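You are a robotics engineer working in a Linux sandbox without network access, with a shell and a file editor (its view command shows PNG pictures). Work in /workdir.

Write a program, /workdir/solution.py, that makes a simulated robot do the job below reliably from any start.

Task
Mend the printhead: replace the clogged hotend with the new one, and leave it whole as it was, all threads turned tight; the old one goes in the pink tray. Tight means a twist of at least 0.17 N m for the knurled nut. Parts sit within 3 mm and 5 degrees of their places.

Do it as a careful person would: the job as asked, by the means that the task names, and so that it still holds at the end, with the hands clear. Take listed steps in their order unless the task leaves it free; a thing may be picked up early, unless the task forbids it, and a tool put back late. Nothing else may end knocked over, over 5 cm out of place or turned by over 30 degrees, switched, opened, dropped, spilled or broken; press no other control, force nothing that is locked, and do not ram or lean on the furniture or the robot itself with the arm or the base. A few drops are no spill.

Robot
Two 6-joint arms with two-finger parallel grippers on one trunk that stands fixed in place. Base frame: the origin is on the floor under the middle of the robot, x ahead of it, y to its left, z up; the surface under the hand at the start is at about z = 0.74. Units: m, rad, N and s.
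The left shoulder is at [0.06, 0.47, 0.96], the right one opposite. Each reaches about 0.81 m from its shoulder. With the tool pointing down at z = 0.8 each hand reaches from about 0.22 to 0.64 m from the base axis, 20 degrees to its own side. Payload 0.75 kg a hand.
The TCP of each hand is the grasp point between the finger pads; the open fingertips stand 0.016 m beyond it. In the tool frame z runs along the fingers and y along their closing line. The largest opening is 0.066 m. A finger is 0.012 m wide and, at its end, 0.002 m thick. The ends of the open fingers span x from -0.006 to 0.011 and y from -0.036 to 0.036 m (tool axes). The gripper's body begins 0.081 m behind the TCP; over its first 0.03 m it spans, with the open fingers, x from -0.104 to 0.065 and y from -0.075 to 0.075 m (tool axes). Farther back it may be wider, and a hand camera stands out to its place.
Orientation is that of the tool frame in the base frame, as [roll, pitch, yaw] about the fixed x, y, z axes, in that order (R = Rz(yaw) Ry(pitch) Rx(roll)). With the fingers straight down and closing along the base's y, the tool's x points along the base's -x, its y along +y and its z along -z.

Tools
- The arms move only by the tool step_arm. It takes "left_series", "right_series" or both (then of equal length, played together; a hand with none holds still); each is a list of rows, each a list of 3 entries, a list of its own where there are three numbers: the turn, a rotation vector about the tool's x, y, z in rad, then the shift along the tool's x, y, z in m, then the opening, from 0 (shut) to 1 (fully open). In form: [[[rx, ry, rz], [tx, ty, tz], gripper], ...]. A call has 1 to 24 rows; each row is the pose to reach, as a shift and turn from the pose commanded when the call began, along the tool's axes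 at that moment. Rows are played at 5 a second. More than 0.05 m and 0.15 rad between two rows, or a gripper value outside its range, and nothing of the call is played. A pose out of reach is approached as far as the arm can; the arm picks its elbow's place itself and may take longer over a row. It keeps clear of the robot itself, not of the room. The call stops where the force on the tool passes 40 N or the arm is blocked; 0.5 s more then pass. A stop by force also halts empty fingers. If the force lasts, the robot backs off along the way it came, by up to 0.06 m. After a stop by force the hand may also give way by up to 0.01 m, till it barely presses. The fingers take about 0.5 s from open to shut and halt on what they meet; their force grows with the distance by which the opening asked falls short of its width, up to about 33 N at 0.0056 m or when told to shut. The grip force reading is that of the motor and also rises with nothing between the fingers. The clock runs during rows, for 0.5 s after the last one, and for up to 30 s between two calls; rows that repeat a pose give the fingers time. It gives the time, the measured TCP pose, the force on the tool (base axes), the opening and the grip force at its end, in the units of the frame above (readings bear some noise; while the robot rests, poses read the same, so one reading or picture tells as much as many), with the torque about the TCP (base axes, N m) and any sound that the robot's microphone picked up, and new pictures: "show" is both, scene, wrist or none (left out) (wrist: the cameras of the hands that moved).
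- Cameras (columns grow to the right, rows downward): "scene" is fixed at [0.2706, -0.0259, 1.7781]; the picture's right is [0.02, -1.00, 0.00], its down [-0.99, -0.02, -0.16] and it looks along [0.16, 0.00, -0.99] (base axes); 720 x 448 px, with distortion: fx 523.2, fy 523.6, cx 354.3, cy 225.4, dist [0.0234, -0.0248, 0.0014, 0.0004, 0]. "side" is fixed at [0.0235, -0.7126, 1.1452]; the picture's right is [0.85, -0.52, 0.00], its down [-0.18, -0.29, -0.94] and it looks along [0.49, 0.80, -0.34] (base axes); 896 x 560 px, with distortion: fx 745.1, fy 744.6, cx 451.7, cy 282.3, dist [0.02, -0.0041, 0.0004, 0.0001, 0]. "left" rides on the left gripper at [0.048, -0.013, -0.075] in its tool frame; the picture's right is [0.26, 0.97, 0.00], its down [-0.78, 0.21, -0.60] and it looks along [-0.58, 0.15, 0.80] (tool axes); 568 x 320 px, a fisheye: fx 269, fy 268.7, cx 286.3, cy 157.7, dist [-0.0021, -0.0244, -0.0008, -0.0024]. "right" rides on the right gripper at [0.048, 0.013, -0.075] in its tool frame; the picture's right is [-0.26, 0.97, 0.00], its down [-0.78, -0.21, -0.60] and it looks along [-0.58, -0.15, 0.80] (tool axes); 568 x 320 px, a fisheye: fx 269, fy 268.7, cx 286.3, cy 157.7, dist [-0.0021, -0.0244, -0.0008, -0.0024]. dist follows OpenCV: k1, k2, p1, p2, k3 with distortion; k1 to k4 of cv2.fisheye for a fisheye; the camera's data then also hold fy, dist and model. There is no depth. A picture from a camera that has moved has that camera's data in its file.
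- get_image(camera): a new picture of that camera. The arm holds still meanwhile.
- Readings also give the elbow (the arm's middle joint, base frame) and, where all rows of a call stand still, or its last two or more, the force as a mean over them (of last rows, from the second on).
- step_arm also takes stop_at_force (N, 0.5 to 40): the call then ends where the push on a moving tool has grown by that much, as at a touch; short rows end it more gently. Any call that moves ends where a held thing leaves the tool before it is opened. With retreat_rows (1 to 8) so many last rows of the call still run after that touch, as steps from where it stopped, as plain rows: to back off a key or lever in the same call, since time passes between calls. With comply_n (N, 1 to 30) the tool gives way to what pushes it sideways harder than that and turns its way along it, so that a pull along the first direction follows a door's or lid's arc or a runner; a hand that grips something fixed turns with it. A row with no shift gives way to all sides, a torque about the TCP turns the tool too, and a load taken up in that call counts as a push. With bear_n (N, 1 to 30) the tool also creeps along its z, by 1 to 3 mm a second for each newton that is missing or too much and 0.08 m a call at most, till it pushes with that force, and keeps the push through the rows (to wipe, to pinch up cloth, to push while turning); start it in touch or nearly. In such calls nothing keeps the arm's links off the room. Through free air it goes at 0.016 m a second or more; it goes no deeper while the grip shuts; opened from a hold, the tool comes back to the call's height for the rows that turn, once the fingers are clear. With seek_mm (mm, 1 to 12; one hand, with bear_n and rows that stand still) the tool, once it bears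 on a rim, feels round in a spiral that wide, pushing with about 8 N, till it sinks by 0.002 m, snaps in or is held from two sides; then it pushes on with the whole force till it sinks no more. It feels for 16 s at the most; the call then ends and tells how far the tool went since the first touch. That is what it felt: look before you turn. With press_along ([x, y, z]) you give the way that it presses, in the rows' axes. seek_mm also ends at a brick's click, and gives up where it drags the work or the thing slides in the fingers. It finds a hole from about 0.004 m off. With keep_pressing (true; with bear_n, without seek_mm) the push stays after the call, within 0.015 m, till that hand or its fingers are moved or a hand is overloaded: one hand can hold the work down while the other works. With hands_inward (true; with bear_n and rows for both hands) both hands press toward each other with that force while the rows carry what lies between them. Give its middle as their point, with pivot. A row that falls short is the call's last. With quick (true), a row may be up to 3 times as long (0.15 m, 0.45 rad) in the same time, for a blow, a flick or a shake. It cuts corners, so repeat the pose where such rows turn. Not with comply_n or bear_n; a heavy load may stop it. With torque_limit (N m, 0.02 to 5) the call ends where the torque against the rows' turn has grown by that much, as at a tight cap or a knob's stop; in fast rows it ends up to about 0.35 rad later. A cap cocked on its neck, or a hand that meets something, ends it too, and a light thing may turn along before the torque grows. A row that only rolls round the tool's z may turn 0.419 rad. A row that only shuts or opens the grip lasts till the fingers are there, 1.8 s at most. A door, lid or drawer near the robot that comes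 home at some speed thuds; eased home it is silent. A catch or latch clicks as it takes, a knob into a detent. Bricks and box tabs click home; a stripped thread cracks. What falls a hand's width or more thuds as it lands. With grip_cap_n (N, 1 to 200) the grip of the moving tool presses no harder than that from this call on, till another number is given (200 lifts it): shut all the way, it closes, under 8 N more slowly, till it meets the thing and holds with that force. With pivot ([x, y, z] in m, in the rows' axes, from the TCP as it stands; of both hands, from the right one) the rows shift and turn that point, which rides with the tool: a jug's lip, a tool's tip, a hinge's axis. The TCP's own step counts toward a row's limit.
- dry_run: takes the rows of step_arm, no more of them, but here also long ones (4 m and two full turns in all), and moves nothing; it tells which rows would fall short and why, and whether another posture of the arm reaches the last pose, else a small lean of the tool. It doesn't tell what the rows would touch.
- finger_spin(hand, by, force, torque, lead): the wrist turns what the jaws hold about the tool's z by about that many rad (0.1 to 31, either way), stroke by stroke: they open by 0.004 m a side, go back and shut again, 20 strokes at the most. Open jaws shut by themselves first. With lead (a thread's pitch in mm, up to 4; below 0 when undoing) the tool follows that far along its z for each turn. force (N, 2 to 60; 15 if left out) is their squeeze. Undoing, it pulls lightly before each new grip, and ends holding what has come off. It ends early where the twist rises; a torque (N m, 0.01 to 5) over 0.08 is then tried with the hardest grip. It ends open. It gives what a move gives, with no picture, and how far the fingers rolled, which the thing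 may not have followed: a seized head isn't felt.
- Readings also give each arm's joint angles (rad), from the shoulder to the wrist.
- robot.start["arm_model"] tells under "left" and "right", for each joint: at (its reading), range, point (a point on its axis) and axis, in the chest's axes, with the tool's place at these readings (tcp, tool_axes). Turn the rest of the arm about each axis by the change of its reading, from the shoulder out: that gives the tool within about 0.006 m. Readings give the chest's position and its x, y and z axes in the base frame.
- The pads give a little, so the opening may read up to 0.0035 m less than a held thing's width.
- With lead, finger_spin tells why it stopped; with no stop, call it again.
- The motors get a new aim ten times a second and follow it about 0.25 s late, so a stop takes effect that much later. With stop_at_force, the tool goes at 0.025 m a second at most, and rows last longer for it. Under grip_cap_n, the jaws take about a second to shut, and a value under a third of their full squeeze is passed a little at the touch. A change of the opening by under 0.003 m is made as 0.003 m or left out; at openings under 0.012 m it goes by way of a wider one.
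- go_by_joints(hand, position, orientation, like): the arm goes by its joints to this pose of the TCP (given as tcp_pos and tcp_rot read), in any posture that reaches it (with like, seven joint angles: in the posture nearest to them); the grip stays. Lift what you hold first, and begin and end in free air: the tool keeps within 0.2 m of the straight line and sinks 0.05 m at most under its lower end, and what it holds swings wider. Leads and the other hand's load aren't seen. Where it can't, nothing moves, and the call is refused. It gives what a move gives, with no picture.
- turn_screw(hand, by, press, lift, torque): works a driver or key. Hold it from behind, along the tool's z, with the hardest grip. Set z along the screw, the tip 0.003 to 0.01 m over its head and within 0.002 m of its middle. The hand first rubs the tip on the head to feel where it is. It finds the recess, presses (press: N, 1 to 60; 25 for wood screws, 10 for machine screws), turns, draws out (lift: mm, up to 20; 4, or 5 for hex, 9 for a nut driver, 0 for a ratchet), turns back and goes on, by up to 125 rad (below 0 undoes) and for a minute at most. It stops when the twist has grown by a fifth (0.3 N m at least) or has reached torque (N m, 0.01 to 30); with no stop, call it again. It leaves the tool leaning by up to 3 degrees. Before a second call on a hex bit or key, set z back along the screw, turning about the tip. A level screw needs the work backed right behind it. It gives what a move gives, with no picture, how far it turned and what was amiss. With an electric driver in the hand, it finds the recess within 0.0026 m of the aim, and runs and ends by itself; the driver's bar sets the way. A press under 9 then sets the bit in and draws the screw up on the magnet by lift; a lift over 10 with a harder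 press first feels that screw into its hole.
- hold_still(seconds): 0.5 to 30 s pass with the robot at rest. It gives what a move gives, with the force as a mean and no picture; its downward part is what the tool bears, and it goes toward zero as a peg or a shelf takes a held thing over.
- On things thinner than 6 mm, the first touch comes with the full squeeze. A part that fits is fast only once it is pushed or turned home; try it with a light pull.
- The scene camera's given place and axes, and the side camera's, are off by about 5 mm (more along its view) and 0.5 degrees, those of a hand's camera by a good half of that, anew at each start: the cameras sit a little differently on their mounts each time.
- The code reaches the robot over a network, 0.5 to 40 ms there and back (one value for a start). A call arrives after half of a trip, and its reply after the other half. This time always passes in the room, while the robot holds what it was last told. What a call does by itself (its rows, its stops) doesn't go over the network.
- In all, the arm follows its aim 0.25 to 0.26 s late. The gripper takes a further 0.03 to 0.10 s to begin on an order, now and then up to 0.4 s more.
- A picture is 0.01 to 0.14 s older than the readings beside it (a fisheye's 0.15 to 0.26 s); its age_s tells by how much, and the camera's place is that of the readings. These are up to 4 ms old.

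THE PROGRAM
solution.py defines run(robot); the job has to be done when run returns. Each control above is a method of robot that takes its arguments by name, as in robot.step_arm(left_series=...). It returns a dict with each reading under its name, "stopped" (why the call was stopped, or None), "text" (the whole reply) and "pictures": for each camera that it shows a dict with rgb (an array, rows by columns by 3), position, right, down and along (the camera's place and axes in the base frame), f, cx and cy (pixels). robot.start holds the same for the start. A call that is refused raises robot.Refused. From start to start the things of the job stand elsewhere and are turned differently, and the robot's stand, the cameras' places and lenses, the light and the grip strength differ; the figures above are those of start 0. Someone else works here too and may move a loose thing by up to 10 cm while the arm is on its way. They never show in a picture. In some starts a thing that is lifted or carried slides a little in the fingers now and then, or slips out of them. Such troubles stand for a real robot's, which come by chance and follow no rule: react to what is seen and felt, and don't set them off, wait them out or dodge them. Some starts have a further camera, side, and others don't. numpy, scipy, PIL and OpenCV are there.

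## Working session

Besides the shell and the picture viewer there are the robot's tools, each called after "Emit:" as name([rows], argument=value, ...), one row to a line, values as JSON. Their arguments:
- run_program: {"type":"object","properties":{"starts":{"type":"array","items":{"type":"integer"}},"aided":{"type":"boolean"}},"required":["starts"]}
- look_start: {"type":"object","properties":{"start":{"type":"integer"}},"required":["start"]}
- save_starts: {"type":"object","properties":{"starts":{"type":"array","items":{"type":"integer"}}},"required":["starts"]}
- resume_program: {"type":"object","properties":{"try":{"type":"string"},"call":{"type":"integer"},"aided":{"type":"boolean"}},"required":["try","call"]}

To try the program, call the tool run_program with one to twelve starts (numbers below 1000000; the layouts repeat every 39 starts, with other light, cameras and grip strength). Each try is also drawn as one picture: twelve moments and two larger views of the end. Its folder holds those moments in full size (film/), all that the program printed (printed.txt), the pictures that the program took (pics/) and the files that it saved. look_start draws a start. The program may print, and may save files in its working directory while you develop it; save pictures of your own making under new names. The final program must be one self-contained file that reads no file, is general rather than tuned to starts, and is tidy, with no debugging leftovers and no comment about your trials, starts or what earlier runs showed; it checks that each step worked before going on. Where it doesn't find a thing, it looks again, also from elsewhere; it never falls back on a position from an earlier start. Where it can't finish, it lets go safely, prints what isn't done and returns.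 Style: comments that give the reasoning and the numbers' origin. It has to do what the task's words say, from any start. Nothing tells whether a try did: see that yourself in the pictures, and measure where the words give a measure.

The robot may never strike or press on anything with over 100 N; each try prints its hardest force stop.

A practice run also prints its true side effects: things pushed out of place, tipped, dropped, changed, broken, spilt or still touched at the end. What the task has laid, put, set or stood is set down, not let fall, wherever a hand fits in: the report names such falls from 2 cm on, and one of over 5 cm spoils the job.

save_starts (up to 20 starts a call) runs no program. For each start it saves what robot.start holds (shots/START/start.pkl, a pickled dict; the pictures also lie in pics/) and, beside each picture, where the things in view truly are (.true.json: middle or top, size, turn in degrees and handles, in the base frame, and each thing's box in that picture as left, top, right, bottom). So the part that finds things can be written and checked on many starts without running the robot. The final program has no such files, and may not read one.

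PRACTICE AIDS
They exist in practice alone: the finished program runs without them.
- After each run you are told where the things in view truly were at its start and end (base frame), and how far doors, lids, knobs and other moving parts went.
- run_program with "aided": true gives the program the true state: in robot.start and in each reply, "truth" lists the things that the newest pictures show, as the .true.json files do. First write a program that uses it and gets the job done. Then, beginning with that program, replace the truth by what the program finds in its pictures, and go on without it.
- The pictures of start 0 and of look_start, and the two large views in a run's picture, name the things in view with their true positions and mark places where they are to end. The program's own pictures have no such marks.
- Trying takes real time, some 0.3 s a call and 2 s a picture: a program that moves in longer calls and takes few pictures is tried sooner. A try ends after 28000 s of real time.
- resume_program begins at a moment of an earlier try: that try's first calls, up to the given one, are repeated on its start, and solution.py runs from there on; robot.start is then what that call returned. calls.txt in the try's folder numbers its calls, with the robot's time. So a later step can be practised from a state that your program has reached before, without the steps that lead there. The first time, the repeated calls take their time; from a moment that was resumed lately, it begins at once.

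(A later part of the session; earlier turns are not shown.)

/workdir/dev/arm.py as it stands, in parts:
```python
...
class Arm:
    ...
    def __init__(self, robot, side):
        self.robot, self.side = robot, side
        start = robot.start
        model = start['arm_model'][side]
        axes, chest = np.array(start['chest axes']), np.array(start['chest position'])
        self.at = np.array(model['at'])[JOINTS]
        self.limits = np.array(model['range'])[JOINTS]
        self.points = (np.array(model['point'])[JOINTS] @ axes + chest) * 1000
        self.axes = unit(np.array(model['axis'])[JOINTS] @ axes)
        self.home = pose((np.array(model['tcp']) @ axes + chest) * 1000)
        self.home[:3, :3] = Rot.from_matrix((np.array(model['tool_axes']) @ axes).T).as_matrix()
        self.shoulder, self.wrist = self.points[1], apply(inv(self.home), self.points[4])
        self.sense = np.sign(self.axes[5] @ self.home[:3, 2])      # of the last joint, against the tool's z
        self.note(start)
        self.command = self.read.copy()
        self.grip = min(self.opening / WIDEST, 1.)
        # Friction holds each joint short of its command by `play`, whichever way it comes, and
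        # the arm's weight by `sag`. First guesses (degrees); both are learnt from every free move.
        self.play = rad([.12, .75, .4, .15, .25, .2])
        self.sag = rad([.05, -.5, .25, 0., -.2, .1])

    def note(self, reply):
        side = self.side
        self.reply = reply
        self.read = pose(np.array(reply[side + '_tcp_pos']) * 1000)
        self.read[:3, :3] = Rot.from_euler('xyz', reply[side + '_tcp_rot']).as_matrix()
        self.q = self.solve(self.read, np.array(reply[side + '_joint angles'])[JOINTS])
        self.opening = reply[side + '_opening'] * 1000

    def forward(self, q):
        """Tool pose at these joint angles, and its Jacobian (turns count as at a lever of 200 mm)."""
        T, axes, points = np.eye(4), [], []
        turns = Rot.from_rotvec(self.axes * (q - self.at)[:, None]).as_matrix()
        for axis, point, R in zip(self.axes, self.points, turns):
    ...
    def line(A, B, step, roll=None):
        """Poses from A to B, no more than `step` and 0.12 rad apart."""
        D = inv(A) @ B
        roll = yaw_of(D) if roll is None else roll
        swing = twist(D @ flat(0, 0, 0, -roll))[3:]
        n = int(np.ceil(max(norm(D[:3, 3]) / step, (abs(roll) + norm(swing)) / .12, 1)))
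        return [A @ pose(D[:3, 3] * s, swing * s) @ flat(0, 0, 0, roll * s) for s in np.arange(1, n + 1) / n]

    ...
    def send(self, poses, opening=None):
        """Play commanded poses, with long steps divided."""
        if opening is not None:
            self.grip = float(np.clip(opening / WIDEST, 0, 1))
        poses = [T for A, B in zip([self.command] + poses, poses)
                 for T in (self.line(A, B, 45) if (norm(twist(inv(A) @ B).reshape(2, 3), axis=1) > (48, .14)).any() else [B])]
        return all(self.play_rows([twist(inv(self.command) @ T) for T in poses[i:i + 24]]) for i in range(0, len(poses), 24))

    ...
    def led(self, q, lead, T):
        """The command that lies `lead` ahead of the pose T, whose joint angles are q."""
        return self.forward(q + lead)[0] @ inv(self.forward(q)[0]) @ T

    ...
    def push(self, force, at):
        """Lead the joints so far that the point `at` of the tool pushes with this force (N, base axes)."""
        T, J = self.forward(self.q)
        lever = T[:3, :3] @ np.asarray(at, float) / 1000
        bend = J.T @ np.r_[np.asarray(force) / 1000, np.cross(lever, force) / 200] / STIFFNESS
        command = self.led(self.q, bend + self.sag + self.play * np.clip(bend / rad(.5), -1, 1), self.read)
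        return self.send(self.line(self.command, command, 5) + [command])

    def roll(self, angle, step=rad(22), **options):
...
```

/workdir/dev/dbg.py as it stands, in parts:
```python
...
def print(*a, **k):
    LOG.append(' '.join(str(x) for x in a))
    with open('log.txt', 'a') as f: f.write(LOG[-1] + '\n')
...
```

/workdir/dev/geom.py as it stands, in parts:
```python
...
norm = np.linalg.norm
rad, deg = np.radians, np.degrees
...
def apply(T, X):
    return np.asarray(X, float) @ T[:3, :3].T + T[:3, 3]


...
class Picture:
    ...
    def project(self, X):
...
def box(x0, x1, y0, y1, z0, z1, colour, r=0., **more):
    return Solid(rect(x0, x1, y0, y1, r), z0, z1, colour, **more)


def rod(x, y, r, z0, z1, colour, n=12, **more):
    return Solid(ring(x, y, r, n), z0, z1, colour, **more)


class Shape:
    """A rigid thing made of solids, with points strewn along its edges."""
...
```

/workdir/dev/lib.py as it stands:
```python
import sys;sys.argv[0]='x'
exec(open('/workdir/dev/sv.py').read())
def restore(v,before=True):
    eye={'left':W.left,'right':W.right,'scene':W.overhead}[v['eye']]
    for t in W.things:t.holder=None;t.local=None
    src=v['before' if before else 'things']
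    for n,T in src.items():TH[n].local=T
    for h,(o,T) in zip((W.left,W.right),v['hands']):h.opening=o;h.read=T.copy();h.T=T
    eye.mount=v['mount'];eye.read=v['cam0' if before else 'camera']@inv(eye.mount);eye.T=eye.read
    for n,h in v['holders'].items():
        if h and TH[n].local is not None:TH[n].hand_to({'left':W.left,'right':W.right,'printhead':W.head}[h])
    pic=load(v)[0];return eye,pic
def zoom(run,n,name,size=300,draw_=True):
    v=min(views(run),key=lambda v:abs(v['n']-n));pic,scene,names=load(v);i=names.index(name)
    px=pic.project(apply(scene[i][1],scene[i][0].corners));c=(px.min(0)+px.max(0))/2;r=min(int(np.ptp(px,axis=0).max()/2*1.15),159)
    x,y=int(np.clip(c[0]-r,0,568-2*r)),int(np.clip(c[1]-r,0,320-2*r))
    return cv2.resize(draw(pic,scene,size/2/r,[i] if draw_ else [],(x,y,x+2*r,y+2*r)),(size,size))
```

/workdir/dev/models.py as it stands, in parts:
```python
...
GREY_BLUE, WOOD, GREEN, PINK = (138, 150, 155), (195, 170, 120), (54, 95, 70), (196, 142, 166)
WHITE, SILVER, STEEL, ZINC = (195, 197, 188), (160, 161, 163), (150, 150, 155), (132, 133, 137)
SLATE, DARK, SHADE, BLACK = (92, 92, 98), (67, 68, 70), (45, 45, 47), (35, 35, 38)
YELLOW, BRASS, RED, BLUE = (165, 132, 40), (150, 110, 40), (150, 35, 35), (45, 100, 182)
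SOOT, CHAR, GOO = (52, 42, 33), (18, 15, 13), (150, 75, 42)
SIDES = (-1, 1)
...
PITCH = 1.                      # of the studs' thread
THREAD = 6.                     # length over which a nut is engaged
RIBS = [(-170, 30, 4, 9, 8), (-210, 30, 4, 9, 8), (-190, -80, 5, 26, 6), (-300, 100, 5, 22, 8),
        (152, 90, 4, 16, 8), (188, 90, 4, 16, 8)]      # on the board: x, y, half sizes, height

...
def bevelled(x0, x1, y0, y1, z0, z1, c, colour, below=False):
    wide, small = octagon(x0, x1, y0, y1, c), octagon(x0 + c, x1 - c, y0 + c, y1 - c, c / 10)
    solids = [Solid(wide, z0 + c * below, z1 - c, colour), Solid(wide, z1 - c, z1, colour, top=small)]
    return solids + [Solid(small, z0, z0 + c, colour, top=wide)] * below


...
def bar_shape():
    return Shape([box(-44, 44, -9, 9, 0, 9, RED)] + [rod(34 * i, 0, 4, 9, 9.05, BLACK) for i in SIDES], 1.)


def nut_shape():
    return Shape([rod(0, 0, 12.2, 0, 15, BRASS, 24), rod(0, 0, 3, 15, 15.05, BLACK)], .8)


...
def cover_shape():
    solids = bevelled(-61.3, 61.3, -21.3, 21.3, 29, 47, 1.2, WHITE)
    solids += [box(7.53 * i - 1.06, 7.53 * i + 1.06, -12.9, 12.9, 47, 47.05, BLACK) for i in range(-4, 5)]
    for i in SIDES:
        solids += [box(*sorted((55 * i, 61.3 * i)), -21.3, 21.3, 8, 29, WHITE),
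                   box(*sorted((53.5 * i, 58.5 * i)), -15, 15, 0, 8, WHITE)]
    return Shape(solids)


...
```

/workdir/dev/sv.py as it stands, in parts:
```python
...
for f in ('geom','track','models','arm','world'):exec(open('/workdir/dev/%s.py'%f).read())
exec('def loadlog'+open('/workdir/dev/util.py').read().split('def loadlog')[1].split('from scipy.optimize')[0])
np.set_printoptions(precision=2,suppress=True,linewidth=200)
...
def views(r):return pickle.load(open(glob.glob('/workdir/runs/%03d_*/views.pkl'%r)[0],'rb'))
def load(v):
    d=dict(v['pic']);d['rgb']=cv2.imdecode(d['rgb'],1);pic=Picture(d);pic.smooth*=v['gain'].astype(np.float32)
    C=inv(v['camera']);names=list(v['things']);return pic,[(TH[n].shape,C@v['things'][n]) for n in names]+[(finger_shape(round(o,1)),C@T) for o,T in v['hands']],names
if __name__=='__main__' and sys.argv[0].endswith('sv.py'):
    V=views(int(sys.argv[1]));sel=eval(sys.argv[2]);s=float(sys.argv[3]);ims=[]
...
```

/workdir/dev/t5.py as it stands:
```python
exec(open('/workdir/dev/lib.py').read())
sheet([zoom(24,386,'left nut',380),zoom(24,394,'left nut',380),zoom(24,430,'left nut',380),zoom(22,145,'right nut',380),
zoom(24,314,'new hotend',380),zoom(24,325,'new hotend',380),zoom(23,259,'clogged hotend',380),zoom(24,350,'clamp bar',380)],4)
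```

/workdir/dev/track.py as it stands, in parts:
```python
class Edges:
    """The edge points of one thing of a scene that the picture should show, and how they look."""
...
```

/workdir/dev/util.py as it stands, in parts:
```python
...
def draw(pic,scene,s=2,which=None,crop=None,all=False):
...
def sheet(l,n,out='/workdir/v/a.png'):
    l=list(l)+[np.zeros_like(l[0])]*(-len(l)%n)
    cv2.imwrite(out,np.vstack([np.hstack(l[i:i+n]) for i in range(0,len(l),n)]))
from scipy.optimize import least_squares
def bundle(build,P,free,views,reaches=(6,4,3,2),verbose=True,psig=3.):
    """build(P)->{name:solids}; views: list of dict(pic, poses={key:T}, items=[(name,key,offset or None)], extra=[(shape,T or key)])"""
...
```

View /workdir/v/a.png

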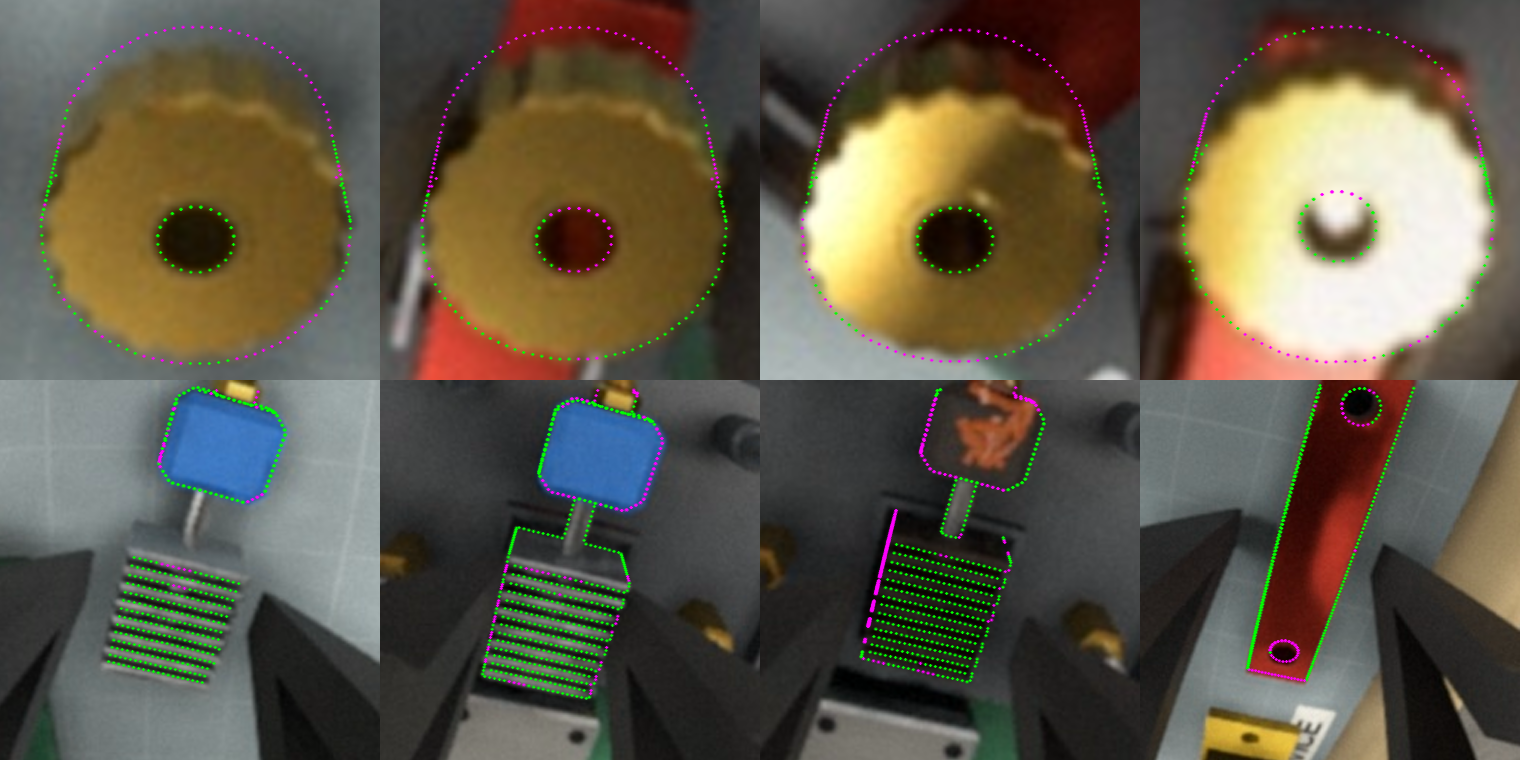

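```bash
cd /workdir; cat > dev/t7.py <<'E'
exec(open('/workdir/dev/lib.py').read())
exec('from scipy.optimize'+open('/workdir/dev/util.py').read().split('from scipy.optimize')[1])
ALL={}
for r in (21,22,23,24,25):
    for v in views(r):ALL[v['n']]=v
print({t['name']:t.get('size') for v in ALL.values() for t in v['truth'] or []})
def pick(name,pred,most=14,key=None):
    out=[]
    for n,v in sorted(ALL.items()):
        if v['eye']=='scene' or name not in v['things'] or not pred(v):continue
        pic,scene,names=load(v);i=names.index(name)
        if len(Edges(pic,scene,i).X)>100 and norm(apply(scene[i][1],scene[i][0].centre))<(key or 170):
            out.append(dict(pic=pic,poses={'a':scene[i][1]},items=[('x','a')],extra=scene[:i]+scene[i+1:]))
    return [out[i] for i in np.unique(np.linspace(0,len(out)-1,most).astype(int))]
DB=(85,68,35)
def nut(P):return {'x':[rod(0,0,8,0,P['z0'],DB,24,edges=False),rod(0,0,P['r1'],P['z0'],14.9,DB,24),rod(0,0,12,14.9,15,BRASS,24),rod(0,0,P['h'],15,15.05,BLACK)]}
nut.spacing={'x':.8}
def bar(P):return {'x':[box(-P['l'],P['l'],-9,9,0,P['t'],RED)]+[rod(P['x']*i,0,P['r'],P['t'],P['t']+.05,BLACK) for i in SIDES]}
def cover(P):
    s=bevelled(-P['l'],P['l'],-21.3,21.3,P['z'],47,P['c'],WHITE)
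    s+=[box(P['p']*i-P['sw'],P['p']*i+P['sw'],-P['sl'],P['sl'],47,47.05,BLACK) for i in range(-4,5)]
    for i in SIDES:s+=[box(*sorted((P['e']*i,P['l']*i)),-P['w'],P['w'],P['z1'],P['z'],WHITE),box(*sorted((53.5*i,58.5*i)),-15,15,0,P['z1'],WHITE)]
    return {'x':s}
def board(P):return {'x':[box(-370,370,-150,150,-9,0,GREY_BLUE),box(-900,900,-200,900,-40,-9,WOOD,edges=False)]+[box(P['x%d'%i]-P['a%d'%i],P['x%d'%i]+P['a%d'%i],P['y%d'%i]-P['b%d'%i],P['y%d'%i]+P['b%d'%i],0,P['h%d'%i],SLATE) for i in range(6)]}
if __name__=='__main__':
  V=pick('left nut',lambda v:v['holders']['left nut']!='printhead')+pick('right nut',lambda v:v['holders']['right nut']!='printhead')
  P=bundle(nut,dict(z0=3,r1=12,h=3),['z0','r1','h'],V,(4,3,2))
  sheet([draw(v['pic'],[(Shape(nut(P)['x'],.8),v['poses']['a'])]+v['extra'],4,[0],tuple(np.clip(pic_c:=v['pic'].project(v['poses']['a'][:3,3]),(45,45),(520,270))//1-45)+tuple(np.clip(pic_c,(45,45),(520,270))//1+45)) for v in V[::3]][:8],4)
  bundle(bar,dict(l=44,t=9,x=34,r=4),['l','t','x','r'],pick('clamp bar',lambda v:v['n']>230 and v['n']<380),(4,3,2))
  P=dict(l=61.3,z=29,c=1.2,p=7.53,sw=1.06,sl=12.9,e=55,w=21.3,z1=8);bundle(cover,P,list(P),pick('cover',lambda v:v['n']<650,24,260),(4,3,2))
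  P={k+str(i):x for i,r in enumerate(RIBS) for k,x in zip('xyabh',r)};bundle(board,P,list(P),pick('board',lambda v:1,40,9999),(4,3,2))
E
python3 dev/t7.py
```

```text
{'printhead': [0.15, 0.16, 0.064], 'new hotend': [0.022, 0.062, 0.016], 'fan duct': [0.07, 0.034, 0.016], 'head cover': [0.122, 0.042, 0.047], 'clogged hotend': [0.022, 0.062, 0.016], 'pink tray': [0.112, 0.108], 'print head kit board': [0.74, 0.3, 0.017], 'scrap tray': [0.12, 0.116, 0.02], 'print head leaflet': [0.42, 0.193, 0.265], 'clamp bar': [0.088, 0.018, 0.009], 'knurled nut': [0.025, 0.025, 0.015]}
reach 4 n 4714 med 0.9927453765233438
reach 3 n 4626 med 0.6658514142580527
reach 2 n 4525 med 0.5998415095914734
z0=4.90(0.14), r1=12.09(0.03), h=2.97(0.03)
reach 4 n 2438 med 0.42088331795128026
reach 3 n 2437 med 0.3003163755319801
reach 2 n 2358 med 0.2769397154712804
l=44.25(0.18), t=7.76(1.24), x=33.68(0.14), r=3.90(0.03)
reach 4 n 9522 med 0.3997687879564803
reach 3 n 10092 med 0.17297486805982334
reach 2 n 9960 med 0.14947245269186793
l=61.64(0.07), z=26.30(0.10), c=0.80(0.08), p=7.58(0.01), sw=1.07(0.01), sl=13.02(0.03), e=52.14(0.16), w=20.65(0.11), z1=6.06(0.19)
reach 4 n 14126 med 0.4276450334558854
reach 3 n 14049 med 0.28711917997061714
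reach 2 n 14038 med 0.2729628672922312
x0=-171.85(0.33), y0=31.02(0.18), a0=3.92(0.08), b0=8.00(0.07), h0=6.18(0.25), x1=-212.25(0.32), y1=30.84(0.18), a1=4.13(0.06), b1=7.79(0.07), h1=5.47(0.19), x2=-191.85(0.33), y2=-79.19(0.14), a2=5.95(0.07), b2=26.03(0.08), h2=4.23(0.12), x3=-301.55(0.42), y3=101.37(0.36), a3=5.47(0.21), b3=24.74(0.35), h3=5.51(0.43), x4=151.76(0.34), y4=91.17(0.25), a4=4.09(0.13), b4=14.44(0.18), h4=5.23(0.30), x5=188.57(0.32), y5=91.44(0.26), a5=4.21(0.10), b5=14.66(0.18), h5=5.11(0.26)
```

View /workdir/v/a.png

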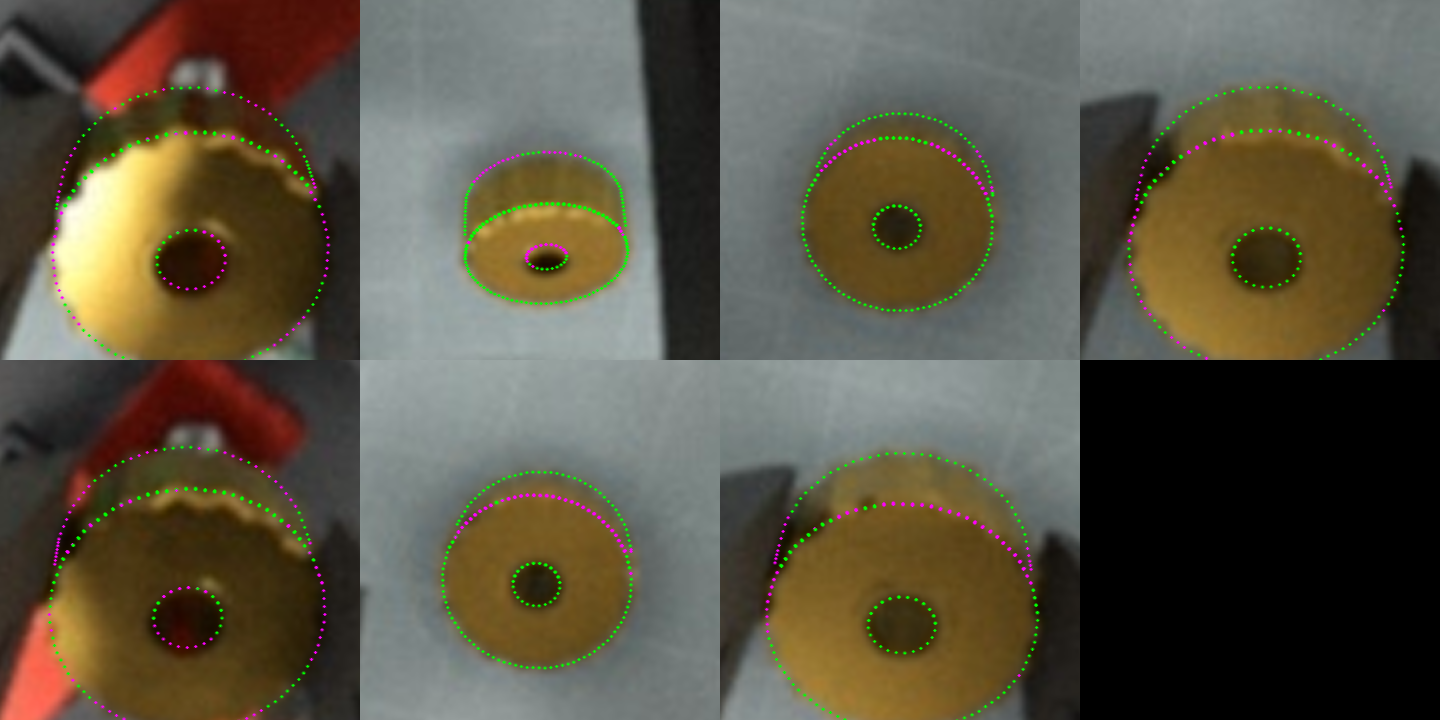

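```bash
cd /workdir/dev; python3 - <<'E'
s=open('models.py').read()
s=s.replace('''RIBS = [(-170, 30, 4, 9, 8), (-210, 30, 4, 9, 8), (-190, -80, 5, 26, 6), (-300, 100, 5, 22, 8),
        (152, 90, 4, 16, 8), (188, 90, 4, 16, 8)]      # on the board: x, y, half sizes, height''',
'''THREAD = 6.2                    # a nut rests this high above its seat when it is off the thread
RIBS = [(-170, 30, 4, 8, 6), (-210, 30, 4, 8, 6), (-190, -80, 6, 26, 5), (-300, 100, 5.5, 25, 6),
        (152, 90, 4, 14.5, 5), (188, 90, 4, 14.5, 5)]      # on the board: x, y, half sizes, height''')
s=s.replace("THREAD = 6.                     # length over which a nut is engaged\n","")
s=s.replace("YELLOW, BRASS, RED, BLUE = (165, 132, 40), (150, 110, 40), (150, 35, 35), (45, 100, 182)\nSOOT, CHAR, GOO = (52, 42, 33), (18, 15, 13), (150, 75, 42)",
"YELLOW, BRASS, RED, BLUE = (165, 132, 40), (150, 110, 40), (150, 35, 35), (45, 100, 182)\nKNURL, SOOT, CHAR, GOO = (92, 76, 40), (52, 42, 33), (18, 15, 13), (150, 75, 42)")
s=s.replace("return Shape([rod(0, 0, 12.2, 0, 15, BRASS, 24), rod(0, 0, 3, 15, 15.05, BLACK)], .8)",
'''return Shape([rod(0, 0, 8, 0, 5, KNURL, edges=False), rod(0, 0, 12.1, 5, 14.9, KNURL, 24),
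                  rod(0, 0, 12.1, 14.9, 15, BRASS, 24), rod(0, 0, 3, 15, 15.05, BLACK)], .8)''')
s=s.replace("rod(34 * i, 0, 4, 9, 9.05, BLACK)","rod(34 * i, 0, 3.9, 9, 9.05, BLACK)")
s=s.replace("bevelled(-61.3, 61.3, -21.3, 21.3, 29, 47, 1.2, WHITE)","bevelled(-61.2, 61.2, -21.2, 21.2, 26.5, 47, .8, WHITE)")
s=s.replace("box(7.53 * i - 1.06, 7.53 * i + 1.06,","box(7.5 * i - 1.06, 7.5 * i + 1.06,")
s=s.replace("box(*sorted((55 * i, 61.3 * i)), -21.3, 21.3, 8, 29, WHITE)","box(*sorted((51.7 * i, 61.2 * i)), -20.6, 20.6, 6.5, 26.5, WHITE)")
s=s.replace("-15, 15, 0, 8, WHITE)","-15, 15, 0, 6.5, WHITE)")
open('models.py','w').write(s)

s=open('arm.py').read()
s=s.replace("self.note(","self.take_in(").replace("def note(","def take_in(")
s=s.replace('''        self.opening = reply[side + '_opening'] * 1000
''','''        self.opening = reply[side + '_opening'] * 1000
        self.force = np.array(reply[side + '_ft_force'])
        self.torque = np.array(reply[side + '_wrist_torque']) @ self.read[:3, 2]
        self.sounds += [line for line in reply['text'].split('\\n') if line.startswith('heard')]
''')
s=s.replace('''        self.take_in(start)
''','''        self.sounds = []
        self.take_in(start)
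''')
s=s.replace('''        command = self.led(self.q, bend + self.sag + self.play * np.clip(bend / rad(.5), -1, 1), self.read)
        return self.send(self.line(self.command, command, 5) + [command])
''','''        command = self.led(self.q, bend + self.sag + self.play * np.clip(bend / rad(.5), -1, 1), self.read)
        return self.send(self.line(self.command, command, 5) + [command])
''')
open('arm.py','w').write(s)
s=open('track.py').read()
s+="        self.merit = self.share @ np.minimum(self.count, 200)\n"
open('track.py','w').write(s)
E
grep -n "heard" ../runs/025*/log.txt; python3 - <<'E'
import pickle
s=pickle.load(open('/workdir/shots/8/start.pkl','rb'));print([k for k in s]);print(repr(s.get('text'))[:300])
E
```

```text
100:   [697] heard: snap
['stopped', 'text', 't', 'left_tcp_pos', 'left_tcp_rot', 'left_ft_force', 'left_wrist_torque', 'left_opening', 'left_gripper_force', 'left_joint angles', 'left_elbow', 'right_tcp_pos', 'right_tcp_rot', 'right_ft_force', 'right_wrist_torque', 'right_opening', 'right_gripper_force', 'right_joint angles', 'right_elbow', 'chest position', 'chest axes', 'pictures', 'arm_model']
't: 0.0\nleft_tcp_pos: [0.3377, 0.2456, 1.0099]\nleft_tcp_rot: [3.131, -0.011, 3.138]\nleft_ft_force: [-0.8, 1.0, -0.3]\nleft_wrist_torque: [0.05, 0.0, -0.02]\nleft_opening: 0.066\nleft_gripper_force: 0.0\nleft_joint angles: [0.679, 0.016, 0.0, 1.721, -0.002, 1.421, 0.675]\nleft_elbow: [0.1098, 0.43
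```

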